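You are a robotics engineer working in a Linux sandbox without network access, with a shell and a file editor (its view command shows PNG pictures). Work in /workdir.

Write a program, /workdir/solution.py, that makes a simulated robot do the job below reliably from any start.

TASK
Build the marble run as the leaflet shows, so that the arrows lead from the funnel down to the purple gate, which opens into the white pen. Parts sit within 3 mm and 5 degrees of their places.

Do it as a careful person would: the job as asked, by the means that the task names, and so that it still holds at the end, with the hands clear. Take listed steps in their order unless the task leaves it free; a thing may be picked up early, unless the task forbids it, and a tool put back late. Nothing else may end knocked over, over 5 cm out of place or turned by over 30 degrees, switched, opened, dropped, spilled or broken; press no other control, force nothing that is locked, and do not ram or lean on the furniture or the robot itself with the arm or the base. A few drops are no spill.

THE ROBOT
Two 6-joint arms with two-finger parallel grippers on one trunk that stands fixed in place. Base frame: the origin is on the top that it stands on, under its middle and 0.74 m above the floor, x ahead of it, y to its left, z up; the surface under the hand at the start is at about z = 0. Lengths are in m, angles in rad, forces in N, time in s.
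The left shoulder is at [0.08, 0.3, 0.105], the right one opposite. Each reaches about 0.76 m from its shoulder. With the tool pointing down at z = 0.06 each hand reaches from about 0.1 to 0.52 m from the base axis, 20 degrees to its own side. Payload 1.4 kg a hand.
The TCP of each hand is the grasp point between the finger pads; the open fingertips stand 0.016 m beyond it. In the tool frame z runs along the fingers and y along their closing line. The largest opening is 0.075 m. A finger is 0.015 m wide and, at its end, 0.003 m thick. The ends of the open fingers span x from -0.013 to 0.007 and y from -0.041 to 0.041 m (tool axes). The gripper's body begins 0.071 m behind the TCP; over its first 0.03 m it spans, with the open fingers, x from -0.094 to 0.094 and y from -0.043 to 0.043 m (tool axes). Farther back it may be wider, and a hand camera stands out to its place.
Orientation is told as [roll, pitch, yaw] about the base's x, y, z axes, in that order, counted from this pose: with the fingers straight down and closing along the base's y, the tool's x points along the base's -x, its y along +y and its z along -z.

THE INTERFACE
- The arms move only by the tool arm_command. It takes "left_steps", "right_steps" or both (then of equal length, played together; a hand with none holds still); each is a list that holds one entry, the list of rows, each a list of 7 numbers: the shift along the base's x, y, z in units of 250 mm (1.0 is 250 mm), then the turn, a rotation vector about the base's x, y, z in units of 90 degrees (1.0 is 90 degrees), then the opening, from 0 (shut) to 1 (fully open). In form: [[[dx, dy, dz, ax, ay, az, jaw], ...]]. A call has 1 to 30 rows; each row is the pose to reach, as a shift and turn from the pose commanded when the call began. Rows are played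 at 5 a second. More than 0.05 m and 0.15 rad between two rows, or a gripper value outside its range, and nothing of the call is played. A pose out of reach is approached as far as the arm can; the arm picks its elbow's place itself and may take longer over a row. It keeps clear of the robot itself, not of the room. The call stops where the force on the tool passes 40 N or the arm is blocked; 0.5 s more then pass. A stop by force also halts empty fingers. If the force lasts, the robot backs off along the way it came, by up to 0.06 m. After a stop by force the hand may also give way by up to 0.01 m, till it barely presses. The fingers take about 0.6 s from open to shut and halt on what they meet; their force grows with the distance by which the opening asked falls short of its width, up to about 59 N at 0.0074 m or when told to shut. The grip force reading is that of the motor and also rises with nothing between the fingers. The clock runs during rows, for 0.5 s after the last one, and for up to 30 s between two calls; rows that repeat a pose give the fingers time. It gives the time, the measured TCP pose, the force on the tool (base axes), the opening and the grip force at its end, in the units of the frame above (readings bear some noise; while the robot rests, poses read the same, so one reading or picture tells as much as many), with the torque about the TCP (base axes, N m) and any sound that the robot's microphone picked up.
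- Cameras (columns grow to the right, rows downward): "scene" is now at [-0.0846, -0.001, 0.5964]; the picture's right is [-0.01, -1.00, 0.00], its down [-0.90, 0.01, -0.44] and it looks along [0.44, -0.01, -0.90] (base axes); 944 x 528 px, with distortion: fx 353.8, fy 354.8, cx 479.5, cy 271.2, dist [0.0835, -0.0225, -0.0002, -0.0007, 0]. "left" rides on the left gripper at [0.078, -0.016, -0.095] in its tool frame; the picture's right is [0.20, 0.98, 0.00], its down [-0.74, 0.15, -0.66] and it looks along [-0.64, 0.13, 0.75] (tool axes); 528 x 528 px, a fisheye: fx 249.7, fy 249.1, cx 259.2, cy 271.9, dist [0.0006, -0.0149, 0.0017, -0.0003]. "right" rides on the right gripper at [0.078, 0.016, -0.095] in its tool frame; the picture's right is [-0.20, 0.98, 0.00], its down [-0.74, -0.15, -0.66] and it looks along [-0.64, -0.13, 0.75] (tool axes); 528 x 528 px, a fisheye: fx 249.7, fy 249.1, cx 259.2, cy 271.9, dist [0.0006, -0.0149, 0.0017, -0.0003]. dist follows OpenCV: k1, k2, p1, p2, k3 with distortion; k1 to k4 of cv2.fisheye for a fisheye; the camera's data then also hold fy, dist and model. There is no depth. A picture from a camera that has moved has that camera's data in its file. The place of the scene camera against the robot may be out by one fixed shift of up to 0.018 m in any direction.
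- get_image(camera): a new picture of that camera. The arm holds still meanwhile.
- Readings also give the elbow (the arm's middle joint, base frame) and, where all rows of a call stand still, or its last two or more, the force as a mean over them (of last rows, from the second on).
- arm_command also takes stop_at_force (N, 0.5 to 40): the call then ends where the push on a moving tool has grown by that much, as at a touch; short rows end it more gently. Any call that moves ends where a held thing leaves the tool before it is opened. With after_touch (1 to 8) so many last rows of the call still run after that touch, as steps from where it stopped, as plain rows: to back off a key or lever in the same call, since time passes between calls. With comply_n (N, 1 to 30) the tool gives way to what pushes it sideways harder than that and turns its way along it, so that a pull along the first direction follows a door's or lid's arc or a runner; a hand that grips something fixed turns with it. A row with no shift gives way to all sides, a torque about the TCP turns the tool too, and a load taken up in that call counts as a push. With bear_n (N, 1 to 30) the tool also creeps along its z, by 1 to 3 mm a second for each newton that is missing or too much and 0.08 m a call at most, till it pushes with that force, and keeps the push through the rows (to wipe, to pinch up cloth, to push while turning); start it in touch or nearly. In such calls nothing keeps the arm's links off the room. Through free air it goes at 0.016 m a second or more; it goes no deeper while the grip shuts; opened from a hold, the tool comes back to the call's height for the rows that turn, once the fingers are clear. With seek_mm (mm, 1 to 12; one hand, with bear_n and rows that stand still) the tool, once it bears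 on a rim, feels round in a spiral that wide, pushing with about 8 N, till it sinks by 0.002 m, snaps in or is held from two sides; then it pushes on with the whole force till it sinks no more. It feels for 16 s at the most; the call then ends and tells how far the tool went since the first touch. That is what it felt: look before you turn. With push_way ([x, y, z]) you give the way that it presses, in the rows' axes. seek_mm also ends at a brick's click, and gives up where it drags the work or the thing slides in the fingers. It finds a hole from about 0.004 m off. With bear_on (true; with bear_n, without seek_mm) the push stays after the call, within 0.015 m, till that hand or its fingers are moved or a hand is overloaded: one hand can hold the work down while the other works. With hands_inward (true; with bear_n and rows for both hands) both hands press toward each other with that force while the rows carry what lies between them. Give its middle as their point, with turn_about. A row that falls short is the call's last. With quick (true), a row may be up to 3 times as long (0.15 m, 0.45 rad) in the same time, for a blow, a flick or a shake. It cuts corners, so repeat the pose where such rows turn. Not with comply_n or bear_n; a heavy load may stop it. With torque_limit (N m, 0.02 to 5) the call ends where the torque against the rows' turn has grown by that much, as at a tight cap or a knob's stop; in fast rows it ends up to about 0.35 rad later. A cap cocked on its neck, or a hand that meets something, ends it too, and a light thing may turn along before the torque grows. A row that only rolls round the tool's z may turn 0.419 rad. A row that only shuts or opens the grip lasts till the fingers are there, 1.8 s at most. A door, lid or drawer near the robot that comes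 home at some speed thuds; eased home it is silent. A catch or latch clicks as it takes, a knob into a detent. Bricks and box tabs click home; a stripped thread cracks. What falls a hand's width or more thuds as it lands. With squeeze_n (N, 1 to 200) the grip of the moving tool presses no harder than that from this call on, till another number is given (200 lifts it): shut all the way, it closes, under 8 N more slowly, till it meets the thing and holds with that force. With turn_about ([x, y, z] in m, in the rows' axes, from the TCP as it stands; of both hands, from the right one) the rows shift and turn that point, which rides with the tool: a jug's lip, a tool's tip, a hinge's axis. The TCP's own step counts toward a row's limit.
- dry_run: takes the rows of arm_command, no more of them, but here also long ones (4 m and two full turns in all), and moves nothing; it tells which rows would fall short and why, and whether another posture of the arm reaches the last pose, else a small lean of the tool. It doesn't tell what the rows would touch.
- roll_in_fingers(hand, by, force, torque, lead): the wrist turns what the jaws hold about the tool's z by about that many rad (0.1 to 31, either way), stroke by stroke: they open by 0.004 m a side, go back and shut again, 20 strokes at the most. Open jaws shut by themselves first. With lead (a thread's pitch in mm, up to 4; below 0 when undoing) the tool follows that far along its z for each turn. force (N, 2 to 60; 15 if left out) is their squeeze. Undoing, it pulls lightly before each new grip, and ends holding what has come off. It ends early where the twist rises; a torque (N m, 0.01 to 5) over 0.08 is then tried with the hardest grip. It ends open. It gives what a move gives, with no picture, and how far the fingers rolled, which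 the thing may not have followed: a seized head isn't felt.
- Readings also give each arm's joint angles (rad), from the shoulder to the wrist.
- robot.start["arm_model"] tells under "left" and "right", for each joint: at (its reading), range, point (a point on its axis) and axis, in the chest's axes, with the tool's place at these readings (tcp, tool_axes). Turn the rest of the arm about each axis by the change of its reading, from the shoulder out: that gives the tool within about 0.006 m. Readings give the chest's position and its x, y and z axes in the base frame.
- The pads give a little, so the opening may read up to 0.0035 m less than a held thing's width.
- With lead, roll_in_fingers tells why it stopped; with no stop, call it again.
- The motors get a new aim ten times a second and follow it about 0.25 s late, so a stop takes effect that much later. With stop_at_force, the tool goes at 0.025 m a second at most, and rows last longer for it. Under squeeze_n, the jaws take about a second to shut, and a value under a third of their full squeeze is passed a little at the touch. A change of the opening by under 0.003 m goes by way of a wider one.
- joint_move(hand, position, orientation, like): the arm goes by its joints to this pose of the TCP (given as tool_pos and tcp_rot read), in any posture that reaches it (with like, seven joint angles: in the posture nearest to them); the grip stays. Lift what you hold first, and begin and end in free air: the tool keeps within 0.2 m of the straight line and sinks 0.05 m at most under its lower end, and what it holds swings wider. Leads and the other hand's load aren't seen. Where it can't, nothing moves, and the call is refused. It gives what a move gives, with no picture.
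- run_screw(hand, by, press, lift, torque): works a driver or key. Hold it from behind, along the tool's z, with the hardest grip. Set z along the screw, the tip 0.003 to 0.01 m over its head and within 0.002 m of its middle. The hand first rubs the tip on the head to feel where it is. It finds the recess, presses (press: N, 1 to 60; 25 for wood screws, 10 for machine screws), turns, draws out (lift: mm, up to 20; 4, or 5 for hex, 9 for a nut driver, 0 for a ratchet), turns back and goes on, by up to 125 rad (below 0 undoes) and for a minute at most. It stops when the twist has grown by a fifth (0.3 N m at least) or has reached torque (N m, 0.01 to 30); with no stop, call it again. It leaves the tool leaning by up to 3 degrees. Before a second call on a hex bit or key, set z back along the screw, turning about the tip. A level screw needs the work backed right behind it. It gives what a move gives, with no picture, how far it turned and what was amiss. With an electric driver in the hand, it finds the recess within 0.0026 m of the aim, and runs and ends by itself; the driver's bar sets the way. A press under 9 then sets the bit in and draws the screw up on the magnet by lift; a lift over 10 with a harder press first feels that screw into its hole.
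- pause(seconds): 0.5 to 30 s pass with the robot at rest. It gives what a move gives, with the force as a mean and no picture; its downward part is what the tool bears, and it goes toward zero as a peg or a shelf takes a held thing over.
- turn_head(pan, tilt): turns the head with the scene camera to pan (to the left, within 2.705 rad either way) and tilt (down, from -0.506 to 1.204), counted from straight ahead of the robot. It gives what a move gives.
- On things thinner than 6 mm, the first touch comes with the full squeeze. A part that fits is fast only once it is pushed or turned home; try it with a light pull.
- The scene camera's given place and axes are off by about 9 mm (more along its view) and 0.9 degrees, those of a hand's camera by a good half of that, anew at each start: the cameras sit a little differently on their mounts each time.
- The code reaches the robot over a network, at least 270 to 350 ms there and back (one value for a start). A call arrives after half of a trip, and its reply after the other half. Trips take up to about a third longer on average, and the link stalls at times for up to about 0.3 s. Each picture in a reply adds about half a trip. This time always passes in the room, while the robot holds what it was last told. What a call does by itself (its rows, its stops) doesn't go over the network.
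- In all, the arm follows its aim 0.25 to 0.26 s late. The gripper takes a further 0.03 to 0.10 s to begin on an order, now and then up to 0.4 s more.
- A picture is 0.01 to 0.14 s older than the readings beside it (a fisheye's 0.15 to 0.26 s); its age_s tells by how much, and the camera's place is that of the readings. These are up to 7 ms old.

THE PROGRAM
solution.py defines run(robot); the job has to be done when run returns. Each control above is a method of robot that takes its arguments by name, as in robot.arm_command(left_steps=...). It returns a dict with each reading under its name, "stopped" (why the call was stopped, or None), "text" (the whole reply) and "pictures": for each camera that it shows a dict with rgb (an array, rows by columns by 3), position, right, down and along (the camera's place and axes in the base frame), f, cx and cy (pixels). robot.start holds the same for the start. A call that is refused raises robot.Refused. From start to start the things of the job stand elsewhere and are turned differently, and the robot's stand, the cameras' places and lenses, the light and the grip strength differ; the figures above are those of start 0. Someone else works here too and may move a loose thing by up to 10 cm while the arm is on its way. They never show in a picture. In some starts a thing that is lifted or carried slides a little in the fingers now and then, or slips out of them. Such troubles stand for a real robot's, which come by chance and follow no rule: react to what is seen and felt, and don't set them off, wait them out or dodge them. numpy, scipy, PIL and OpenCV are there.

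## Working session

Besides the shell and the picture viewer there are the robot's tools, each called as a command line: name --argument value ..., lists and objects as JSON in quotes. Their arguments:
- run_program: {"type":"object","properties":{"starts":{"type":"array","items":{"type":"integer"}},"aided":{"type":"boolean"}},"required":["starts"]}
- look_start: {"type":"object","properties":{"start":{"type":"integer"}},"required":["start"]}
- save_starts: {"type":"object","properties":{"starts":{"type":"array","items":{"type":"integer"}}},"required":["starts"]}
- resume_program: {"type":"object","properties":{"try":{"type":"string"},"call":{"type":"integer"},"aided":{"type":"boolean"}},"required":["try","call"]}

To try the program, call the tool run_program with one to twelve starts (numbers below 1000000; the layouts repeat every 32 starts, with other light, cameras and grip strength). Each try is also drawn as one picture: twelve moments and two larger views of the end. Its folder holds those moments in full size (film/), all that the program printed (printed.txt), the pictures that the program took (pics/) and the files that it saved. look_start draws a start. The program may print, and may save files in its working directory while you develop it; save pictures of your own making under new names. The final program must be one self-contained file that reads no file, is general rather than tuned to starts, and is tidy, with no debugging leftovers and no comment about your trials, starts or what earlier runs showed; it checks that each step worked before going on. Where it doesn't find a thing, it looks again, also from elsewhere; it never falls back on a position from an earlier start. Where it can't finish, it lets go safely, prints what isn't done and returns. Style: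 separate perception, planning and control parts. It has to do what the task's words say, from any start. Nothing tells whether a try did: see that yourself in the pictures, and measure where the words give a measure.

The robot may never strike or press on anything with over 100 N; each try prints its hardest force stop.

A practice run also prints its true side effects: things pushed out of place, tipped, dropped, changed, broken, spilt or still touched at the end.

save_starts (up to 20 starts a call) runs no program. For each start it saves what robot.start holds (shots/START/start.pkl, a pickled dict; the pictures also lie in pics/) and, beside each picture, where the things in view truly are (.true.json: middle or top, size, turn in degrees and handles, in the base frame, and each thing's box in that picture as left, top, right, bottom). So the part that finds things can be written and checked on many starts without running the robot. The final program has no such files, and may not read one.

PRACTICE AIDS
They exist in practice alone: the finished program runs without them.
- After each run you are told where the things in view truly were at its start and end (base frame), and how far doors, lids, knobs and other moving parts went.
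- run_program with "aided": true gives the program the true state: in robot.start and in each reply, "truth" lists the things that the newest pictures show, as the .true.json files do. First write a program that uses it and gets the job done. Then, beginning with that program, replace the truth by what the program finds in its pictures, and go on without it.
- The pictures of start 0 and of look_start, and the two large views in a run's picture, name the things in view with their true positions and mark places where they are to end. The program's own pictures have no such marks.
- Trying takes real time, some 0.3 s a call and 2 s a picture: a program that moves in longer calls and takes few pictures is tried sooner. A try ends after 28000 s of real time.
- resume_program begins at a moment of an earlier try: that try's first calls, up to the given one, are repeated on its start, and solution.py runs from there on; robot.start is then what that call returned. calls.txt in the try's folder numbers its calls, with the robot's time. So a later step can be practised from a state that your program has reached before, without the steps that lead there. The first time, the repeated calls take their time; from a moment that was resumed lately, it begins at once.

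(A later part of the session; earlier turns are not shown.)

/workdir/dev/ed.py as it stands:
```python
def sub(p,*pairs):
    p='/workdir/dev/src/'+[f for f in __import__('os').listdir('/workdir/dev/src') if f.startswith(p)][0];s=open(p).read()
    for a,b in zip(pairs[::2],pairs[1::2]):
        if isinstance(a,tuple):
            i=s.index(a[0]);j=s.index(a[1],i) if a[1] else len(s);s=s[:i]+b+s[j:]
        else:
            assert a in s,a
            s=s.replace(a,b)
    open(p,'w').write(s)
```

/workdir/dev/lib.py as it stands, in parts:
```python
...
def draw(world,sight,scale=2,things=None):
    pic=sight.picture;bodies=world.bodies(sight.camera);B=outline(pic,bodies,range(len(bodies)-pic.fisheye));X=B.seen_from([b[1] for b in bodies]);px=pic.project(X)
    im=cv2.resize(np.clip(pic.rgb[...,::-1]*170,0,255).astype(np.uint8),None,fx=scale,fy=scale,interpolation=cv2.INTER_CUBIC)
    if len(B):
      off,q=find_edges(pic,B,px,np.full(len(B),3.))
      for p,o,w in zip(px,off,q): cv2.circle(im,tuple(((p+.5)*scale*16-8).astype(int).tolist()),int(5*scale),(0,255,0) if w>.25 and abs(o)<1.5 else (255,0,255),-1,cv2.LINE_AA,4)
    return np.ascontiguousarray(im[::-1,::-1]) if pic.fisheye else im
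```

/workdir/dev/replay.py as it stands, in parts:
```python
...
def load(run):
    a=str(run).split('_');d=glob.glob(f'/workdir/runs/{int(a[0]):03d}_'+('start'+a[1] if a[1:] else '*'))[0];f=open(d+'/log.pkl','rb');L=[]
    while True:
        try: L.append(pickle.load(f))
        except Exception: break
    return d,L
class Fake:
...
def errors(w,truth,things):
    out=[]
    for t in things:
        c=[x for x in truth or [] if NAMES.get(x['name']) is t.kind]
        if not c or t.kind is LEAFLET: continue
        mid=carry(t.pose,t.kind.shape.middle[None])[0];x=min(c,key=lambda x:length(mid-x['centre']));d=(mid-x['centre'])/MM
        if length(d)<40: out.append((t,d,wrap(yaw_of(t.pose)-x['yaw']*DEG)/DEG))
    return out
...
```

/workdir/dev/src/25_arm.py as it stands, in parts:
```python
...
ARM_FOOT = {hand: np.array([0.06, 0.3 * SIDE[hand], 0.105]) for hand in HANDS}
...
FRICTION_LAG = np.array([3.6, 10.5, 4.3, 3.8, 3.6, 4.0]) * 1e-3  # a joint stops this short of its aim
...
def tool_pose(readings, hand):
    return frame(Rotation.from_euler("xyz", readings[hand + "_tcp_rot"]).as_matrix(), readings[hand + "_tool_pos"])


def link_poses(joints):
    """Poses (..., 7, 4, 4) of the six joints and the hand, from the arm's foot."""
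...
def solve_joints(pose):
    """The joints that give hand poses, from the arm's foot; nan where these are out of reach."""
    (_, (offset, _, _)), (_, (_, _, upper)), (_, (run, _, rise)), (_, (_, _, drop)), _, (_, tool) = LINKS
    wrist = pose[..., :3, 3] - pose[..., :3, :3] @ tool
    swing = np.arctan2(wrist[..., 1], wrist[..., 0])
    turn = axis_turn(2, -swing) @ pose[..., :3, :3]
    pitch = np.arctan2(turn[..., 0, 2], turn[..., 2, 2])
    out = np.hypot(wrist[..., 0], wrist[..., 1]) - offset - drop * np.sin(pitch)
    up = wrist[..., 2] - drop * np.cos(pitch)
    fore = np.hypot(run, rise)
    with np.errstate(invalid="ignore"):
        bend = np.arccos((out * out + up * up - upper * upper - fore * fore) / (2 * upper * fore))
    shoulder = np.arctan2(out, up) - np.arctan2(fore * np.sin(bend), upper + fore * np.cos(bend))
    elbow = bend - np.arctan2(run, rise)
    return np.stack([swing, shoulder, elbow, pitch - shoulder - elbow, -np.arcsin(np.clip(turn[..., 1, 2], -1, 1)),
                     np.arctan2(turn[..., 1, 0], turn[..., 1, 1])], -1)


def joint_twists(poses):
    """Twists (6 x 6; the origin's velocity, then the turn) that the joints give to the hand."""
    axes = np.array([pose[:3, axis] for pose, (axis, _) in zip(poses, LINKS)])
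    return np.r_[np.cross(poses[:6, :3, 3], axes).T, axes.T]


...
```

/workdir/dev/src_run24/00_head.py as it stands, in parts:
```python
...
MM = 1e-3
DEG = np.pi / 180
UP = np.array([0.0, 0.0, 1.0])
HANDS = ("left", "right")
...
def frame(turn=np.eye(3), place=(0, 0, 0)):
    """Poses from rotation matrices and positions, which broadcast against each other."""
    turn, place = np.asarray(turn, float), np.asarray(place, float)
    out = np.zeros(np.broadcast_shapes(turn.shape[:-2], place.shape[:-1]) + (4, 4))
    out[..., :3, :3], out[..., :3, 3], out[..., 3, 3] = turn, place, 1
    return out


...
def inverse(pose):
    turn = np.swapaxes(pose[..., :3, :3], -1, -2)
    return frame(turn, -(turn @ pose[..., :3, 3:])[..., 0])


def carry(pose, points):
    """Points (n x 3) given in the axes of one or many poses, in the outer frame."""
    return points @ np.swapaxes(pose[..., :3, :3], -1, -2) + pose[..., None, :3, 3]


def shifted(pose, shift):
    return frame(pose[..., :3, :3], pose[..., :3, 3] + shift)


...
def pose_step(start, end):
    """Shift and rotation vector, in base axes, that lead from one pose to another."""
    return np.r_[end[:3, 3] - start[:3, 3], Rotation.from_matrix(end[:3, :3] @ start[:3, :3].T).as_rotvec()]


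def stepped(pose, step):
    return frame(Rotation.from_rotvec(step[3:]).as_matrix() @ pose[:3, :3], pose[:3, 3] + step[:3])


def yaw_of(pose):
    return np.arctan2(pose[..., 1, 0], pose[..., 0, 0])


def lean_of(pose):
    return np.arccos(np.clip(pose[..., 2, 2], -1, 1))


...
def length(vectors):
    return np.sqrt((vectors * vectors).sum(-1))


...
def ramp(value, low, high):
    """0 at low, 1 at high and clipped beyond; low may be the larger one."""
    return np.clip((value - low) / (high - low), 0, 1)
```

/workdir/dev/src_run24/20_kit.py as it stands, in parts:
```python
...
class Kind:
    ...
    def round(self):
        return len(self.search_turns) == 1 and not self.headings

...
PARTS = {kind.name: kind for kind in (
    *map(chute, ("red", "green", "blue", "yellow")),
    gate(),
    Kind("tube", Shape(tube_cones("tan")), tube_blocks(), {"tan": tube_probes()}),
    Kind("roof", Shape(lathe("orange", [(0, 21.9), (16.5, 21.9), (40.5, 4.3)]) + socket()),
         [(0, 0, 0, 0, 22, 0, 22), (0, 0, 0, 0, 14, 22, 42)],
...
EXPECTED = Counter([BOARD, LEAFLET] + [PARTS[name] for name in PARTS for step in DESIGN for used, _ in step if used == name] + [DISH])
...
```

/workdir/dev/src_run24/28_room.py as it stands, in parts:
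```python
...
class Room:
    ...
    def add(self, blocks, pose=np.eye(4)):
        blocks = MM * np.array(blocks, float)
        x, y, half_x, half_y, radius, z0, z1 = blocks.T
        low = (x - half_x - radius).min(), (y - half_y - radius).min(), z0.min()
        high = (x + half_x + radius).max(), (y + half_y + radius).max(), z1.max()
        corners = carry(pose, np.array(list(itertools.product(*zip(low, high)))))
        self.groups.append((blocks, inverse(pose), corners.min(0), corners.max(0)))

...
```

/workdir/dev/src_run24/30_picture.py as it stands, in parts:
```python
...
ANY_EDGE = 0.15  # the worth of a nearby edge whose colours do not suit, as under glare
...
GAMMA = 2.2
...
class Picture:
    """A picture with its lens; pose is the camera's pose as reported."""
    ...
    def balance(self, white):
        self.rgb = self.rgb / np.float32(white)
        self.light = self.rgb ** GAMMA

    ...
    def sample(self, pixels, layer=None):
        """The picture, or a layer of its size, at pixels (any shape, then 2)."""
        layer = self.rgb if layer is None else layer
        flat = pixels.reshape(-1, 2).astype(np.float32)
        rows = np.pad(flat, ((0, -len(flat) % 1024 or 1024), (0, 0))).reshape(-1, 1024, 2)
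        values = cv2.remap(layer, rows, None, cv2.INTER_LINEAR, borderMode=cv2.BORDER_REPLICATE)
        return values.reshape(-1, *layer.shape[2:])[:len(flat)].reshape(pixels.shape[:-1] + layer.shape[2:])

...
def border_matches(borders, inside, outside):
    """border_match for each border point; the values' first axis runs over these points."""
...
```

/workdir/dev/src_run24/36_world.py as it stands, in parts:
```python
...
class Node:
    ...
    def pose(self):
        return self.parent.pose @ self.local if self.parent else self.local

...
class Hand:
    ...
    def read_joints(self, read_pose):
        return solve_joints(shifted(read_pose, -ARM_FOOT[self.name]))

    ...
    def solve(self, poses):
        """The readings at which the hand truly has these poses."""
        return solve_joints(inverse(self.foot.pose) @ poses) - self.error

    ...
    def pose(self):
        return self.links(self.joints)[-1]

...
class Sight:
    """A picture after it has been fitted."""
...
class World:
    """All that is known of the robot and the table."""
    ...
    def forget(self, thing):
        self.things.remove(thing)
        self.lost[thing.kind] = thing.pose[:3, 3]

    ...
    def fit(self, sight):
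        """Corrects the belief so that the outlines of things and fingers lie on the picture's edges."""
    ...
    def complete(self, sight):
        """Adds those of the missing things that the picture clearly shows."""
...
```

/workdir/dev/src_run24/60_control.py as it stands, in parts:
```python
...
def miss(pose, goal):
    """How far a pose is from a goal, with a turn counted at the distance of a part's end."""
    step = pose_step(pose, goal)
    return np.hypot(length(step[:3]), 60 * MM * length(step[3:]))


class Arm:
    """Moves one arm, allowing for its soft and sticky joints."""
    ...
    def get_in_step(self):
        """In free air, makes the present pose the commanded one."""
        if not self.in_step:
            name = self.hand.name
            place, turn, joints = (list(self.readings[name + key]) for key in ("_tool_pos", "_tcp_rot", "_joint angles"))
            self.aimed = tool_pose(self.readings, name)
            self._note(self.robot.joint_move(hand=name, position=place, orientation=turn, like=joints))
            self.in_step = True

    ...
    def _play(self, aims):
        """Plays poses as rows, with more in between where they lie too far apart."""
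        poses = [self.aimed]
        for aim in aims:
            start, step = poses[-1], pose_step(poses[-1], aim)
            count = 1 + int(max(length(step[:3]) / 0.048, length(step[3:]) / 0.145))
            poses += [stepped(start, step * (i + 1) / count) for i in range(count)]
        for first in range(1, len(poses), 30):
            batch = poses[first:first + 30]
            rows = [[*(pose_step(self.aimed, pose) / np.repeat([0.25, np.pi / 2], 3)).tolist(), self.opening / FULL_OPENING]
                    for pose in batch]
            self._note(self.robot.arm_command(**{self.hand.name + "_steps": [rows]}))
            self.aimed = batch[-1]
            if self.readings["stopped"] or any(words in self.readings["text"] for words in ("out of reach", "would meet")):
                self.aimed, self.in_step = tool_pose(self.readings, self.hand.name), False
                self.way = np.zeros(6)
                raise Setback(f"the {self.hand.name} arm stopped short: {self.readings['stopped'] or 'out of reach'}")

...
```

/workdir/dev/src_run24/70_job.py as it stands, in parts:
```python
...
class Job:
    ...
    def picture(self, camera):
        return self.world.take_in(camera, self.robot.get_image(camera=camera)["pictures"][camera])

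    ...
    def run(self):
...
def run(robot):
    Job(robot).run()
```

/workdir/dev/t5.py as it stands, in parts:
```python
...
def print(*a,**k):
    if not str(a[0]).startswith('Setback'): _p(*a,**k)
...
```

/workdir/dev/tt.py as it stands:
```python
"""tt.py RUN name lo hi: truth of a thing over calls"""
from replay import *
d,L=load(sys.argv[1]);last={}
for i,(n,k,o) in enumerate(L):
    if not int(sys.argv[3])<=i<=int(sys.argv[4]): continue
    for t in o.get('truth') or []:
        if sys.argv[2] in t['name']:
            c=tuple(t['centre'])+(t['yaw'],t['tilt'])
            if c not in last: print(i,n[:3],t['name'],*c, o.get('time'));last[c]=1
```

View /workdir/v/a.jpg

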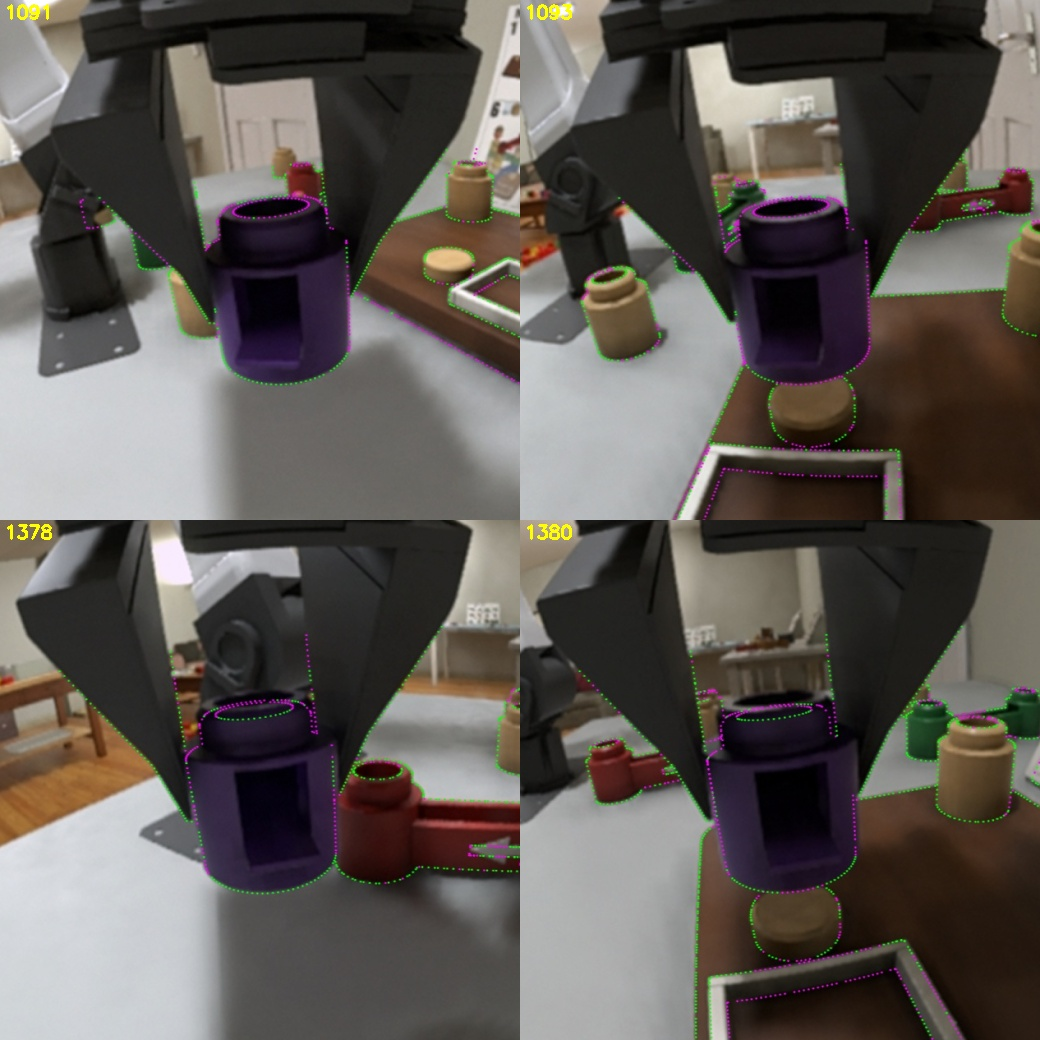

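```bash
cd /workdir/dev; cat > t13.py <<'E'
"""t13.py RUN: every follow_slide: scores, and error of the held thing relative to the hand's common error"""
from replay import *
r=Fake(sys.argv[1]);job=Job(r);w=job.world;hi=int(sys.argv[2]) if sys.argv[2:] else 9999
fs=World.follow_slide;pol=polish;log=[]
def polish(*a,**k):
    o=pol(*a,**k);log.append(o);return o
def fs2(self,s,t):
    if r.i>hi: raise End
    log.clear();a=t.local;fs(self,s,t);d=pose_step(a,t.local)
    if miss(a,t.local)>1e-4 or log[0][2]<.3: print(r.i,t.kind.name,'before %.2f'%log[0][2],[round(o[0],2) for o in log],'jump',d[:3]/MM,d[3:]/DEG)
World.follow_slide=fs2
try: job.run()
except End: pass
E
sed -i 's/^World.follow_slide=fs2/World.follow_slide=fs2\nnp.set_printoptions(precision=1)/' t13.py; (python3 t13.py 24_13 > /tmp/a.txt & python3 t13.py 24_10 > /tmp/b.txt; wait); cat /tmp/a.txt /tmp/b.txt; awk '$1+0>=68 && $1+0<=78' /tmp/t13.txt | cut -c1-150
```

```text
68   look take/advance gat:0.84/155[-0.5  5.  -0.6]2 red:0.89/233[-1.3  5.6 -0.6]-179
69 r take/advance 2 P [195.  150.8  81.2] F [-2. -4. -1.] q  w73.8  
70 r take/advance 2 P [193.9 156.3  82.1] F [-2. -4. -2.] q  w73.8  
71   look take/advance gat:0.80/160[-0.6  4.9 -0.6]2 red:0.90/243[-1.4  5.7 -0.6]-179
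72 r take/advance 2 P [194.  154.9  80.1] F [2. 4. 1.] q  w73.8  
73 r take/advance 5 P [172.1 175.2  33.4] F [0. 0. 1.] q  w73.8  
74 r take/advance 2 P [170.8 173.   26.5] F [ 1.  2. -0.] q  w73.8  
75 r take/advance 2 P [170.4 173.1  30.2] F [ 1.  2. -1.] q  w73.8  
76 r set_opening/take 1 P [170.6 173.8  30.3] F [ 1.  1. -1.] q  w42.9  
77 r take/advance 5 P [170.2 172.3  79.2] F [-1. -3. -1.] q  w42.9  
78   look check_load/take gat:0.52/192[-4.4  8.3 -3.9]0 red:0.90/257[-1.3  5.7 -0.6]-179Traceback (most recent call last):
  File "/workdir/dev/t13.py", line 13, in <module>
    try: job.run()
         ~~~~~~~^^
  File "/workdir/dev/src/70_job.py", line 467, in run
    setbacks += not self.attempt(self.step)
                    ~~~~~~~~~~~~^^^^^^^^^^^
  File "/workdir/dev/src/70_job.py", line 453, in attempt
    action()
    ~~~~~~^^
  File "/workdir/dev/src/70_job.py", line 445, in step
    self.advance(self.open_slots())
    ~~~~~~~~~~~~^^^^^^^^^^^^^^^^^^^
  File "/workdir/dev/src/70_job.py", line 433, in advance
    self.take(move)
    ~~~~~~~~~^^^^^^
  File "/workdir/dev/src/70_job.py", line 259, in take
    self.check_load(hand, thing)
    ~~~~~~~~~~~~~~~^^^^^^^^^^^^^
  File "/workdir/dev/src/70_job.py", line 267, in check_load
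    self.world.follow_slide(sight, thing)
    ~~~~~~~~~~~~~~~~~~~~~~~^^^^^^^^^^^^^^
  File "/workdir/dev/t13.py", line 10, in fs2
    if miss(a,t.local)>1e-4 or log[0][2]<.3: print(r.i,t.kind.name,'before %.2f'%log[0][2],[round(o[0],2) for o in log],'jump',d[:3]/MM,d[3:]/DEG)
                               ~~~^^^
IndexError: list index out of range
Traceback (most recent call last):
  File "/workdir/dev/t13.py", line 13, in <module>
    try: job.run()
         ~~~~~~~^^
  File "/workdir/dev/src/70_job.py", line 467, in run
    setbacks += not self.attempt(self.step)
                    ~~~~~~~~~~~~^^^^^^^^^^^
  File "/workdir/dev/src/70_job.py", line 453, in attempt
    action()
    ~~~~~~^^
  File "/workdir/dev/src/70_job.py", line 445, in step
    self.advance(self.open_slots())
    ~~~~~~~~~~~~^^^^^^^^^^^^^^^^^^^
  File "/workdir/dev/src/70_job.py", line 433, in advance
    self.take(move)
    ~~~~~~~~~^^^^^^
  File "/workdir/dev/src/70_job.py", line 259, in take
    self.check_load(hand, thing)
    ~~~~~~~~~~~~~~~^^^^^^^^^^^^^
  File "/workdir/dev/src/70_job.py", line 267, in check_load
    self.world.follow_slide(sight, thing)
    ~~~~~~~~~~~~~~~~~~~~~~~^^^^^^^^^^^^^^
  File "/workdir/dev/t13.py", line 10, in fs2
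    if miss(a,t.local)>1e-4 or log[0][2]<.3: print(r.i,t.kind.name,'before %.2f'%log[0][2],[round(o[0],2) for o in log],'jump',d[:3]/MM,d[3:]/DEG)
                               ~~~^^^
IndexError: list index out of range
```

```bash
cd /workdir/dev; sed -i 's/^def polish(\*a,\*\*k):/import lib\ndef pol2(*a,**k):/; s/^def fs2(self,s,t):/lib.polish=pol2\ndef fs2(self,s,t):/' t13.py; cat >> t13.py <<'E'
pickle.dump(R,open(f'/tmp/reach_{sys.argv[1]}.pkl','wb'))
E
python3 - <<'E'
s=open('/workdir/dev/t13.py').read()
s=s.replace('try: job.run()','''R=[];st=Arm.straight
def st2(self,*g,**k):
    h=self.hand;j0=h.joints.copy();m0=miss(h.pose,g[-1]);st(self,*g,**k)
    R.append(dict(i=r.i,who=sys._getframe(1).f_code.co_name,hand=h.name,j0=j0,j1=h.joints.copy(),want=h.solve(g[-1]),aim=h.read_joints(self.aimed),m0=m0,m1=miss(h.pose,g[-1]),extra=k.get('extra',0)*np.ones(6),way=self.way.copy(),push=k.get('push',np.zeros(3)).any()))
Arm.straight=st2
try: job.run()''')
open('/workdir/dev/t13.py','w').write(s)
E
(python3 t13.py 24_13 > /tmp/a.txt & python3 t13.py 24_10 > /tmp/b.txt; wait); cat /tmp/a.txt /tmp/b.txt; (python3 t13.py 24_11 > /tmp/a.txt & python3 t13.py 24_20 > /tmp/b.txt; wait); cat /tmp/a.txt /tmp/b.txt
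```

```text
Setback: the gate is not in the fingers as it should be.
208 green chute before 0.28 [np.float64(0.6)] jump [2.7 0.  5.9] [ 0.  -1.6 -0. ]
277 yellow chute before 0.53 [np.float64(0.69)] jump [ 1.7 -0.  -1. ] [0.  0.8 0. ]
374 roof before 0.52 [np.float64(0.66)] jump [ 3.4  0.  -1.4] [-0.  -1.6  0. ]
The marble run is built.
Setback: the gate is not in the fingers as it should be.
147 tube before 0.37 [np.float64(0.46), np.float64(0.51), np.float64(0.4), np.float64(0.23), np.float64(0.27)] jump [ 1.9 -0.  -1.2] [0.  4.9 0. ]
Setback: the tube is not in the fingers as it should be.
Setback: the red chute is not to be seen where it was.
448 funnel before 0.64 [np.float64(0.82)] jump [-1. -0.  1.] [-0. -0. -0.]
473 roof before 0.48 [np.float64(0.69)] jump [-3.  -0.  -0.9] [ 0.   4.1 -0. ]
The marble run is built.
57 tube before 0.60 [np.float64(0.77)] jump [ 4.7 -0.  -2.1] [-0.  -1.6 -0. ]
Setback: the tube is not to be seen where it was.
Setback: no way to go on with the tube on A in storey 5.
Setback: no way to go on with the tube on A in storey 5.
Setback: no way to go on with the tube on A in storey 5.
Setback: the fingers did not close on the tube.
Setback: no way to go on with the tube on A in storey 5.
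Setback: no way to go on with the tube on A in storey 5.
The marble run is built.
Setback: the tube is not to be seen where it was.
162 blue chute before 0.53 [np.float64(0.73)] jump [2.3 0.  0.8] [ 0.  -0.8 -0. ]
237 green chute before 0.28 [np.float64(0.61)] jump [-4. -0. -8.] [-0. -0. -0.]
335 yellow chute before 0.27 [np.float64(0.39), np.float64(0.21), np.float64(0.21), np.float64(0.08), np.float64(0.07)] jump [0. 0. 0.] [0. 0. 0.]
Setback: the red chute is not to be seen where it was.
The red chute is no longer where it was.
450 funnel before 0.28 [np.float64(0.89)] jump [-2.4 -0.  -5.7] [ 0.  -2.5  0. ]
473 roof before 0.33 [np.float64(0.58)] jump [-1.6  0.  -3.4] [0.  2.5 0. ]
The marble run is built.
```

```bash
cd /workdir/dev; cat > an13.py <<'E'
from lib import *
np.set_printoptions(precision=1)
for f in sys.argv[1:]:
    R=[r for r in pickle.load(open(f'/tmp/reach_{f}.pkl','rb')) if r['who']=='reach']
    a=[r for r in R if r['m0']>.015];b=[r for r in R if r['m0']<=.015]
    print(f,'long',len(a),np.percentile([r['m1'] for r in a],[50,90,100])/MM,'short',len(b),np.percentile([r['m0'] for r in b],[50,90,100])/MM,'->',np.percentile([r['m1'] for r in b],[50,90,100])/MM)
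    for hand in HANDS:
        A=[r for r in a if r['hand']==hand]
        if len(A)>3:
            lag=np.array([np.where(abs(r['j1']-r['j0'])>.02,(r['aim']-r['j1'])*r['way'],np.nan) for r in A])*1e3;print('  ',hand,'lag',np.nanmedian(lag,0),'sd',np.nanstd(lag,0))
    for r in sorted(b,key=lambda r:-r['m1'])[:4]: print('   ',r['i'],r['hand'][0],'%.1f>%.1f'%(r['m0']/MM,r['m1']/MM),'need',(r['want']-r['j0'])*1e3,'extra',r['extra']*1e3,'moved',(r['j1']-r['j0'])*1e3)
E
python3 an13.py 24_13 24_10 24_11 24_20 2>/dev/null
```

```text
24_13 long 20 [1.9 3.9 5.5] short 30 [3.8 5.5 7.2] -> [1.7 2.9 5.2]
   left lag [ 7.3  9.1  7.6 11.   8.9 11.1] sd [3.4 4.6 5.3 4.  1.4 2.3]
   right lag [ 8.5 11.4 10.5  7.3 12.9 10.7] sd [1.5 5.3 5.3 5.6 0.  1.9]
    22 l 2.1>5.2 need [ -2.9  -7.9  15.7 -10.4  -1.9  -0.1] extra [ -0.7  -0.   15.6 -10.5  -1.5   0.7] moved [ -2.2  -1.8  25.7 -16.7  -3.8  -0.9]
    74 r 3.3>4.1 need [  3.1  -6.2  19.8 -16.1  -6.8  -8.4] extra [  3.1  -0.   19.7 -16.2  -6.8  -8.4] moved [  4.1  -3.5  30.3 -26.4  -9.3 -15.9]
    69 r 7.2>4.1 need [10.2  3.7 -8.1  2.5 14.5 -2.5] extra [0. 0. 0. 0. 0. 0.] moved [ 7.4 -7.1 13.2 -2.3  9.2 -0.6]
    100 r 2.5>2.8 need [ 1.2 -7.5  1.3  3.8 -2.6 -2.3] extra [ 1.2 -0.   0.   0.   0.  -0. ] moved [ 3.5 -3.6  4.4  3.4 -5.6 -5.3]
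24_10 long 22 [1.8 4.9 6.1] short 28 [3.4 5.5 6.3] -> [1.7 2.7 4.8]
   left lag [ 4.2 10.  11.5 11.5  7.4 11.2] sd [2.2 3.8 3.9 3.5 0.  2.5]
   right lag [ 4.5  8.8  6.9 10.2  8.7  7.4] sd [1.9 2.9 2.8 3.4 0.  0. ]
    84 r 3.5>4.8 need [-12.    6.7 -24.6  38.4  16.9  -3.1] extra [0. 0. 0. 0. 0. 0.] moved [ -9.6   8.1 -13.9  36.9  16.4  -0.7]
    400 l 1.6>3.8 need [ 2.6 -1.6  4.8 -0.8 -0.9 -4.9] extra [ 2.  -1.2 -0.  -9.3 -0.9 -3.1] moved [ 4.5 -0.7  0.6 -8.9 -1.5 -2.5]
    248 r 6.1>2.7 need [  6.4  -1.7 -10.5  -2.9   0.1   1. ] extra [  0.   -0.  -10.5  -2.9   0.    1. ] moved [  4.4  -1.4 -13.4  -8.5   2.    3.3]
    274 r 1.6>2.7 need [ 3.  -2.   4.5 -3.2  4.6 -0.9] extra [ 1.8 -0.  -0.  -9.5  0.  -0.9] moved [ 4.3 -0.1 -0.3 -6.6  6.5 -1.7]
24_11 long 27 [2.1 3.7 4.6] short 33 [2.6 4.4 4.6] -> [1.9 3.4 5.2]
   left lag [ 4.7 12.1  7.1  9.3  5.3  6.5] sd [1.9 5.  5.4 7.6 1.1 5.2]
   right lag [ 6.7 10.2  6.6  7.9  5.4  5.6] sd [2.5 3.5 5.2 3.9 0.  0.6]
    418 l 2.4>5.2 need [ 4.7 -5.8  2.5 -2.6 -1.   2.8] extra [-0.   0.  -0.  -0.   0.4  3.9] moved [  4.3  -1.6  13.2 -12.3  -1.    4.4]
    240 l 3.2>4.5 need [ 6.2 -4.  -4.5  1.  -1.4 -4.1] extra [-0.  -0.  -4.3 -0.   0.  -0. ] moved [ 3.7 -1.  -1.8 10.  -0.1 -2.5]
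    442 l 4.6>3.5 need [12.1  2.8  6.5  1.6 -8.7 -2.3] extra [0. 0. 0. 0. 0. 0.] moved [ 9.6  5.9 11.2 -1.1 -6.4 -1.6]
    209 r 2.0>3.5 need [ 4.3 -9.5 11.8 -3.4  1.7  4.1] extra [ -0.   -0.    0.  -11.    3.1   0. ] moved [ 3.5 -0.9  2.2 -9.6  2.8  7.1]
24_20 long 22 [2.4 4.3 5.9] short 47 [3.3 5.6 7.6] -> [2.1 4.  6.8]
   left lag [ 0.8 11.6  9.   6.2  9.3  3.3] sd [3.9 5.5 7.4 5.6 0.  1.2]
   right lag [ 4.4 15.4  7.2 12.1  2.  10.3] sd [1.3 2.6 3.5 3.1 0.  1.6]
    359 l 7.0>6.8 need [  9.5   2.8 -19.   13.9   5.2  -3.6] extra [0. 0. 0. 0. 0. 0.] moved [ 9.8  7.7 -2.7  0.4  2.3 -2.4]
    421 l 1.7>5.4 need [ -6.4 -10.1  14.2  -9.2   8.2   3.5] extra [-0.  -0.  14.1 -9.2  8.3  0. ] moved [ -4.   -4.1  26.1 -18.8   8.9   2.8]
    135 l 3.0>5.0 need [  5.1   3.8 -12.9   3.7  -1.6  -1.5] extra [  0.   16.4 -12.4   3.2   0.   -1.4] moved [  3.2  16.8 -18.    8.3  -0.7  -0.2]
    329 l 2.1>4.4 need [ 8.4  7.1  0.3 -2.1  1.  -4. ] extra [ -0.    0.    6.6 -15.9   6.6   0. ] moved [ 20.7   7.2   5.4  -7.9   2.8 -16.9]
```

```bash
cd /workdir/dev; cat > an14.py <<'E'
"""lag models from the raw logs: commanded pose is rebuilt from the rows"""
from replay import *
np.set_printoptions(precision=1)
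def events(run):
    d,L=load(run);aim={h:tool_pose(L[0][2],h) for h in HANDS};J=lambda P,h:solve_joints(shifted(P,-ARM_FOOT[h]));E={h:[] for h in HANDS}
    way={h:np.zeros(6) for h in HANDS};q={h:J(aim[h],h) for h in HANDS};ok={h:False for h in HANDS};ext={h:q[h].copy() for h in HANDS};piv={h:q[h].copy() for h in HANDS}
    for n,k,o in L[1:]:
        if n=='joint_move': h=k['hand'];aim[h]=frame(Rotation.from_euler('xyz',k['orientation']).as_matrix(),k['position']);ok[h]=True
        if n!='arm_command' or 'refused' in o: continue
        h=list(k)[0].split('_')[0];rows=np.array(k[h+'_steps'][0]);P=[stepped(aim[h],r[:6]*np.repeat([.25,np.pi/2],3)) for r in rows];A=J(np.array(P),h);aim[h]=P[-1]
        if o['stopped'] or 'out of reach' in o['text']: ok[h]=False
        q1=J(tool_pose(o,h),h);back=A[max(0,len(A)-6)] if len(A)>6 else q[h]
        mono=(np.abs(np.diff(np.r_[[back],A[-5:]],axis=0)).sum(0)-np.abs(A[-1]-back)<1e-3)
        w=np.sign(A[-1]-back);good=mono&((q1-back)*w>(.02 if len(A)>6 else .012))
        if ok[h] and len(rows)<30 and abs(o[h+'_force'][2])<6 and good.any(): E[h].append((A[-1]-q1,w,good,q1))
        q[h]=q1
    return E
def err(de,q):
    T=link_poses(q);tw=joint_twists(T)@de;return length(tw[:3]+np.cross(tw[3:],T[-1,:3,3]))/MM
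for run in sys.argv[1:]:
  for h,E in events(run).items():
    if len(E)<15: continue
    out=[]
    for g,gb in((0,0),(.1,0),(.2,0),(.1,.2),(.1,.4)):
        f=FRICTION_LAG.copy() if g==0 else np.array([5,10.5,7.5,8,6.5,6.5])*1e-3;b=np.zeros(6);es=[]
        for e,w,good,q in E:
            r=(e-f*w-b)*good;es.append(err(r,q));f+=g*r*w;b+=gb*r
        out.append('%.1f/%.1f'%tuple(np.percentile(es,[50,90])))
        if g==.1 and gb==0: F=f
    print(run,h,len(E),*out,F*1e3)
E
python3 an14.py 24_13 24_10 24_11 24_20 24_24 24_25 19_1 19_4 19_8 19_9 19_15 19_23
```

```text
24_13 left 95 2.4/6.0 2.3/6.2 2.5/6.7 2.5/7.0 2.5/7.1 [ 1.2  9.  12.7  9.1  5.8  8.4]
24_13 right 90 2.7/6.7 2.4/7.3 2.7/7.3 2.8/8.4 2.8/8.9 [ 3.9 10.6  8.6  9.8  5.2  5. ]
24_10 left 137 2.1/5.4 2.0/5.5 2.3/5.8 1.8/6.1 1.9/6.8 [ 5.   7.  10.9  9.5  5.3  6.6]
24_10 right 69 2.9/5.5 2.4/6.4 2.6/6.6 2.2/6.3 2.5/6.8 [2.9 7.6 7.5 8.4 6.4 7.2]
24_11 left 58 2.9/5.2 3.0/6.1 3.1/6.5 3.3/6.1 3.4/7.2 [ 2.7 10.7  5.   7.6  5.1  5. ]
24_11 right 159 2.2/5.3 2.1/5.4 2.2/5.6 2.2/5.8 2.2/6.2 [ 4.6  6.9 10.1  9.8  2.9  5.2]
24_20 left 170 2.5/5.9 2.6/5.5 2.9/5.7 2.6/5.7 2.6/6.4 [ 1.4  5.6 10.1  7.6  7.3  4.4]
24_20 right 51 2.8/6.9 2.8/8.2 3.0/8.0 2.7/8.2 3.3/8.4 [ 0.9 15.7 11.7 11.   6.8  4.8]
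24_24 left 88 2.5/6.2 2.9/6.4 2.9/6.7 2.7/7.5 2.9/8.1 [ 4.   6.8 10.2  6.   5.4  6.4]
24_24 right 112 2.4/5.9 2.4/6.7 2.6/7.0 2.5/6.9 2.9/7.3 [ 5.2  7.3 10.4  9.  10.4  6.1]
24_25 left 45 2.9/6.7 2.7/7.1 2.6/6.7 2.4/7.0 2.8/6.8 [-1.5 15.   8.3  7.1  3.1  6.9]
24_25 right 123 2.0/6.0 2.0/5.6 2.2/5.5 2.0/6.1 2.2/6.1 [ 4.7  9.9 11.1  7.   1.8  5.1]
19_1 left 171 2.0/5.4 1.6/5.4 1.8/5.8 1.8/5.5 2.0/5.6 [-0.7  7.3  9.5 10.3  4.8  5.5]
19_1 right 19 3.3/5.1 3.8/7.0 4.7/11.2 4.7/15.8 5.2/19.5 [ 7.3 10.4  9.1  7.2 -5.3  3. ]
19_4 left 167 2.1/5.2 1.9/5.5 1.9/5.8 2.0/5.4 2.2/5.9 [4.8 8.5 9.4 7.4 5.5 7.6]
19_4 right 17 2.6/7.9 4.1/9.6 4.1/12.5 4.1/17.7 4.3/23.9 [ 7.   8.2  6.7  6.2 -8.6  0.5]
19_8 left 84 2.7/5.9 2.2/7.2 2.2/7.2 2.1/7.4 2.5/8.2 [ 4.8 10.   8.6  6.5  4.6  7.7]
19_8 right 67 2.2/5.3 1.8/6.2 2.1/6.6 1.7/6.9 1.9/7.5 [ 3.  10.  10.3 10.2  2.8  6.6]
19_9 left 136 2.0/5.9 1.7/5.6 1.9/5.6 1.7/5.7 1.9/6.2 [3.7 7.5 8.8 8.7 6.6 6. ]
19_9 right 49 2.6/5.9 2.2/7.0 2.4/7.8 2.3/7.5 2.1/8.1 [ 2.5 10.4  6.5  5.8  2.2  7.6]
19_15 left 129 2.7/5.7 2.8/6.2 3.1/6.8 2.8/6.6 3.0/7.5 [6.8 8.8 8.9 7.1 5.  7.7]
19_15 right 61 3.2/7.1 3.5/7.2 3.6/7.5 3.0/6.8 3.4/7.3 [ 4.9  7.5 10.8  4.   4.3  3.2]
19_23 left 55 2.4/6.5 2.2/7.0 2.3/7.3 2.6/7.3 3.1/8.4 [3.1 8.3 8.9 6.7 4.8 6.8]
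19_23 right 150 2.1/5.8 2.0/6.0 2.2/6.4 2.2/6.6 2.2/6.7 [ 4.3  9.1 10.3 10.5  2.7  7.1]
```

```bash
cd /workdir/dev; mkdir -p /workdir/bench; cat > bench.py <<'E'
"""bench.py rec RUN | eval RUN...: priors of all hand-camera fits of a run; refits them with the present code"""
from replay import *
import lib,io
KINDS={k.name:k for k in EXPECTED}
class P(pickle.Pickler):
    def persistent_id(s,o): return o.name if isinstance(o,Kind) else None
class U(pickle.Unpickler):
    def persistent_load(s,n): return KINDS[n]
def dumps(o): b=io.BytesIO();P(b).dump(o);return b.getvalue()
def cases(run):
    f=open(f'/workdir/bench/{run}.pkl','rb')
    while True:
        try: c=pickle.load(f)
        except EOFError: return
        yield c
def restore(c):
    w=U(io.BytesIO(c['w'])).load();d=dict(c['data'],rgb=cv2.imread(c['file'])[...,::-1]);pic=Picture(d);pic.balance(w.whites.get(c['cam'],np.full(3,150.)))
    return w,Sight(pic,w.cameras[c['cam']])
def focus(w,cam):
    h=w.hands[cam];return min((t for t in w.things if t.kind in PARTS.values()),key=lambda t:length(t.pose[:3,3]+.025*UP-h.pose[:3,3]))
def relerr(w,truth,t):
    E={a:d for a,d,y in errors(w,truth,w.things)}
    return E[t]-np.median([d for a,d in E.items() if a is not t],0) if t in E and len(E)>1 else np.full(3,np.nan)
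if __name__=='__main__':
  if sys.argv[1]=='rec':
    r=Fake(sys.argv[2]);job=Job(r);w=job.world;out=open(f'/workdir/bench/{sys.argv[2]}.pkl','wb');fit=World.fit;F=list(r.files);seen=set()
    def fit2(self,s):
        cam=[k for k,v in w.cameras.items() if v is s.camera][0];f=[sys._getframe(k).f_code.co_name for k in (1,2,3)];who=[n for n in f if n not in('look','look_at')][0]
        if r.i not in seen:
            seen.add(r.i);pickle.dump(dict(i=r.i,who=who,cam=cam,w=dumps(w),truth=r.truth,file=F[len(F)-len(r.files)-1],data=r.L[r.i][2]['pictures'][cam]),out)
        return fit(self,s)
    World.fit=fit2
    try: job.run()
    except End as e: print(e)
  else:
    rows=[];rng=np.random.default_rng(0)
    for run in [a for a in sys.argv[2:] if a[0]!='-']:
        for c in cases(run):
            if c['who'] not in('check_load','take','check_seat','lower_on','put_down'): continue
            w,s=restore(c);t=focus(w,c['cam']);w.fit(s);e=relerr(w,c['truth'],t);A=inverse(s.camera.pose)@t.pose
            w2,s2=restore(c);t2=focus(w2,c['cam']);w2.belief.mean[t2.block]+=t2.doubt*np.clip(rng.normal(size=6),-1.5,1.5)*1.2;w2.fit(s2)
            B=inverse(s2.camera.pose)@t2.pose
            rows.append((run,c['i'],c['who'],t.kind.name,s.support[t],s.shown[t],length(e),length(carry(A,.025*UP[None])-carry(B,.025*UP[None]))[0]/MM))
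    S,Er,Sh=(np.array([r[k] for r in rows]) for k in(4,6,7));ok=np.isfinite(Er)
    print(len(rows),'support',np.percentile(S[ok],[1,5,25,50]),'err',np.percentile(Er[ok],[50,90,99]),'shake',np.percentile(Sh[ok],[50,90,97]),'>2mm',(Sh[ok]>2).sum())
    for k in sorted(set(r[3] for r in rows)): m=np.array([r[3]==k for r in rows])&ok;print('   ',k,np.percentile(S[m],[0,10,50]),np.percentile(Sh[m],[90,100]),end=';')
    print()
    for r in rows:
        if r[4]<.58 or r[6]>4 or r[7]>2.5: print(*r[:4],'%.2f/%d err %.1f shake %.1f'%r[4:])
E
(for s in 13 10 24; do python3 bench.py rec 24_$s >/dev/null; done & for s in 20 11 25; do python3 bench.py rec 24_$s > /dev/null; done; wait); du -sh ../bench
```

```text
207M	../bench
```

```bash
cd /workdir/dev; cat > be.sh <<'E'
(python3 bench.py eval 24_13 24_10 24_24 > /tmp/a.txt & python3 bench.py eval 24_20 24_11 24_25 > /tmp/b.txt; wait); cat /tmp/a.txt /tmp/b.txt
E
time bash be.sh
```

```text
316 support [0.52 0.65 0.77 0.84] err [1.16 3.52 7.19] shake [0.23 0.79 1.41] >2mm 7
    blue chute [0.8  0.86 0.9 ] [0.56 7.48];    funnel [0.66 0.7  0.79] [1.05 2.32];    gate [0.44 0.54 0.71] [1.28 5.28];    green chute [0.79 0.82 0.87] [0.46 5.72];    red chute [0.78 0.81 0.87] [0.43 1.04];    roof [0.67 0.73 0.85] [0.82 1.44];    tube [0.48 0.7  0.83] [0.69 9.47];    yellow chute [0.64 0.73 0.83] [0.87 1.87];
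24_13 19 take tube 0.99/157 err 6.4 shake 0.0
24_13 26 check_load tube 0.88/175 err 5.8 shake 0.2
24_13 46 take tube 0.99/158 err 6.0 shake 0.1
24_13 52 check_load tube 0.73/170 err 7.3 shake 0.1
24_13 71 take gate 0.80/160 err 2.9 shake 5.2
24_13 78 check_load gate 0.52/192 err 6.5 shake 5.3
24_13 80 check_load gate 0.44/172 err 7.7 shake 0.7
24_13 84 check_load gate 0.54/169 err 13.3 shake 0.7
24_13 90 put_down gate 0.84/157 err 6.0 shake 0.0
24_13 96 take gate 0.96/158 err 5.7 shake 0.3
24_13 103 check_load gate 0.65/179 err 5.6 shake 0.1
24_13 129 take tube 0.99/158 err 5.0 shake 0.1
24_13 135 check_load tube 0.76/168 err 5.2 shake 0.1
24_13 181 take tube 0.97/154 err 6.3 shake 0.1
24_13 185 check_load tube 0.83/170 err 5.8 shake 0.1
24_13 225 check_load green chute 0.81/238 err 3.2 shake 5.7
24_13 249 take tube 0.94/152 err 5.7 shake 0.4
24_13 255 check_load tube 0.89/120 err 5.6 shake 0.0
24_13 320 take tube 0.91/156 err 5.4 shake 0.3
24_13 325 check_load tube 0.83/161 err 5.3 shake 0.1
24_13 368 take roof 0.92/91 err 4.4 shake 0.7
24_13 374 check_load roof 0.86/102 err 5.9 shake 0.3
24_13 390 take funnel 0.77/202 err 5.9 shake 0.3
24_13 392 take funnel 0.76/202 err 6.1 shake 1.1
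24_13 396 check_load funnel 0.90/231 err 7.3 shake 0.2
24_13 413 take roof 0.90/89 err 4.4 shake 0.4
24_13 418 check_load roof 0.89/101 err 5.1 shake 0.2
24_10 93 check_load gate 0.50/171 err 0.7 shake 0.4
24_10 254 check_load tube 0.48/160 err 1.6 shake 0.9
24_24 60 take tube 0.96/169 err 1.6 shake 9.5
24_24 168 take blue chute 0.96/358 err 1.2 shake 7.5
313 support [0.65 0.7  0.77 0.84] err [0.89 1.93 3.83] shake [0.25 0.72 1.42] >2mm 4
    blue chute [0.8  0.86 0.92] [0.44 0.66];    funnel [0.67 0.72 0.82] [0.59 1.03];    gate [0.65 0.7  0.75] [0.83 1.97];    green chute [0.72 0.76 0.84] [1.   1.29];    red chute [0.2  0.75 0.85] [0.58 5.54];    roof [0.69 0.72 0.87] [0.78 4.07];    tube [0.61 0.7  0.83] [0.66 5.87];    yellow chute [0.75 0.77 0.87] [0.53 0.99];
24_20 123 take tube 0.11/152 err nan shake 9.6
24_20 312 check_load yellow chute 0.85/204 err 4.6 shake 0.1
24_20 361 take tube 0.87/144 err 1.3 shake 5.6
24_20 399 put_down red chute 0.20/342 err 9.9 shake 5.5
24_20 504 take roof 0.97/98 err 1.7 shake 4.1
24_20 508 check_load roof 0.91/98 err 4.0 shake 0.4
24_11 73 take tube 0.01/164 err nan shake 1.4
24_25 235 check_load tube 0.78/176 err 0.4 shake 5.9
real	3m44.921s
user	7m23.530s
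sys	0m0.612s
```

```bash
cd /workdir/dev; python3 - <<'E'
from ed import sub
sub('30',('    widest = int(np.ceil(spans.max()))','    before, here, after = before[rows'),
'''    widest = int(np.ceil(spans.max()))
    steps = np.arange(-widest - 5, widest + 6)
    light = picture.sample(pixels[:, None] + steps[:, None] * borders.normal[:, None], picture.light)
    profile, grey = light ** (1 / GAMMA), light.mean(-1, keepdims=True)
    tones = np.concatenate([0.6 * grey, light - grey], -1)

    def at(values, shift):
        return values[:, 5 + shift:len(steps) - 5 + shift]

    before, here, after = (length(at(tones, shift + 1) - at(tones, shift - 1)) for shift in (-1, 0, 1))
    contrast = here / GAMMA / (0.02 + at(grey, -2) + at(grey, 2))[..., 0]
    away = at(steps[None], 0) / spans[:, None]
    near, deep = (border_matches(borders, at(profile, -depth), at(profile, 2)) for depth in (2, 5))
    match = np.maximum(np.maximum(near, 0.7 * deep), ANY_EDGE * (spans[:, None] < 4))
    quality = match * ramp(contrast, 0.008, 0.04) * ((here >= before) & (here > after) & (np.abs(away) <= 1))
    rows, best = np.arange(len(pixels)), (quality * np.sqrt(contrast) * np.exp(-0.5 * away ** 2)).argmax(1)
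''')
sub('60','''        for _ in range(tries):
            if miss(self.hand.pose, goal) > tolerance:
''','''        for leniency in 1.3 ** np.arange(tries):
            if miss(self.hand.pose, goal) > leniency * tolerance:
''','extra + short,','extra + 0.6 * short,','tolerance, tries=3','tolerance, tries=4')
E
sed -i 's/if r\[4\]<.58 or r\[6\]>4 or r\[7\]>2.5/if r[4]<.58 or r[7]>2.5/' bench.py; time bash be.sh
```

```text
316 support [0.64 0.7  0.81 0.88] err [1.16 3.47 6.74] shake [0.21 0.71 1.21] >2mm 6
    blue chute [0.84 0.87 0.93] [0.52 7.74];    funnel [0.68 0.7  0.79] [1.01 2.52];    gate [0.51 0.63 0.81] [1.06 5.18];    green chute [0.8  0.85 0.9 ] [0.46 6.3 ];    red chute [0.83 0.84 0.88] [0.42 1.04];    roof [0.84 0.89 0.94] [0.72 1.32];    tube [0.67 0.74 0.85] [0.57 9.07];    yellow chute [0.73 0.83 0.9 ] [0.83 1.01];
24_13 71 take gate 0.91/160 err 2.9 shake 5.2
24_13 80 check_load gate 0.54/180 err 6.8 shake 0.6
24_13 84 check_load gate 0.51/170 err 13.2 shake 0.7
24_13 225 check_load green chute 0.88/237 err 3.1 shake 6.3
24_10 454 check_load funnel 0.73/222 err 0.5 shake 2.5
24_24 60 take tube 0.96/168 err 1.6 shake 9.1
24_24 168 take blue chute 0.96/357 err 1.3 shake 7.7
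313 support [0.68 0.74 0.83 0.89] err [0.88 1.89 3.8 ] shake [0.24 0.65 0.98] >2mm 4
    blue chute [0.88 0.9  0.96] [0.33 0.63];    funnel [0.65 0.73 0.83] [0.58 1.  ];    gate [0.69 0.75 0.86] [0.71 0.96];    green chute [0.79 0.84 0.9 ] [0.67 1.07];    red chute [0.2  0.77 0.89] [0.59 6.42];    roof [0.87 0.89 0.95] [0.65 4.03];    tube [0.67 0.74 0.85] [0.62 5.53];    yellow chute [0.84 0.87 0.91] [0.54 0.98];
24_20 123 take tube 0.11/155 err nan shake 9.4
24_20 361 take tube 0.88/144 err 1.3 shake 5.5
24_20 399 put_down red chute 0.20/340 err 10.3 shake 6.4
24_20 504 take roof 1.00/98 err 1.7 shake 4.0
24_11 73 take tube 0.01/165 err nan shake 1.3
24_25 235 check_load tube 0.79/176 err 0.5 shake 2.5
real	4m16.912s
user	8m21.590s
sys	0m0.746s
```

```bash
cd /workdir/dev; python3 tt.py 24_20 "red chute" 385 410; cat > t16.py <<'E'
from bench import *
run,i=sys.argv[1],int(sys.argv[2])
c=[c for c in cases(run) if c['i']==i][0];w,s=restore(c);t=focus(w,c['cam']) if c['cam']!='scene' else None;w.fit(s);a=draw(w,s,1)
w.forget(t);pol=polish;log=[]
def p2(*x,**k): o=pol(*x,**k);log.append((o[0],o[1],x[3]));return o
lib.polish=p2;t0=time.time();w.complete(s);print(time.time()-t0)
for sc,P,S in sorted(log,key=lambda x:-x[0])[:8]: print(round(sc,2),P[:3,3]/MM,round(lean_of(P)/DEG),round(yaw_of(P)/DEG),'seed',S[:3,3]/MM)
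cv2.imwrite('/workdir/v/a.jpg',np.hstack([a,draw(w,s,1)]))
E
python3 t16.py 24_20 399
```

```text
385 get red chute 0.328 0.566 0.025 -171.0 0 None
390 arm red chute 0.326 0.564 0.075 -171.0 1 869.8
392 arm red chute 0.277 0.034 0.079 31.0 1 876.8
394 arm red chute 0.275 0.035 0.025 31.0 1 879.6
397 arm red chute 0.281 0.025 0.025 31.0 0 883.7
1.4592900276184082
0.69 [174.33 -59.67   0.  ] 0 42 seed [180.33 -53.67   0.  ]
0.64 [285.33  21.33   0.  ] 0 31 seed [280.33  18.33   0.  ]
0.35 [287.33  23.33  48.82] 180 31 seed [280.33  18.33  48.82]
0.34 [185.33 -44.67  48.82] 180 40 seed [180.33 -53.67  48.82]
0.27 [293.53   6.2   21.9 ] 90 -150 seed [292.53  -2.8   21.9 ]
0.23 [265.36  31.13  21.9 ] 90 27 seed [268.13  39.46  21.9 ]
0.21 [185.48 -68.8   21.9 ] 90 -142 seed [196.02 -72.36  21.9 ]
0.21 [159.31 -34.7   21.9 ] 90 35 seed [164.65 -34.98  21.9 ]
```

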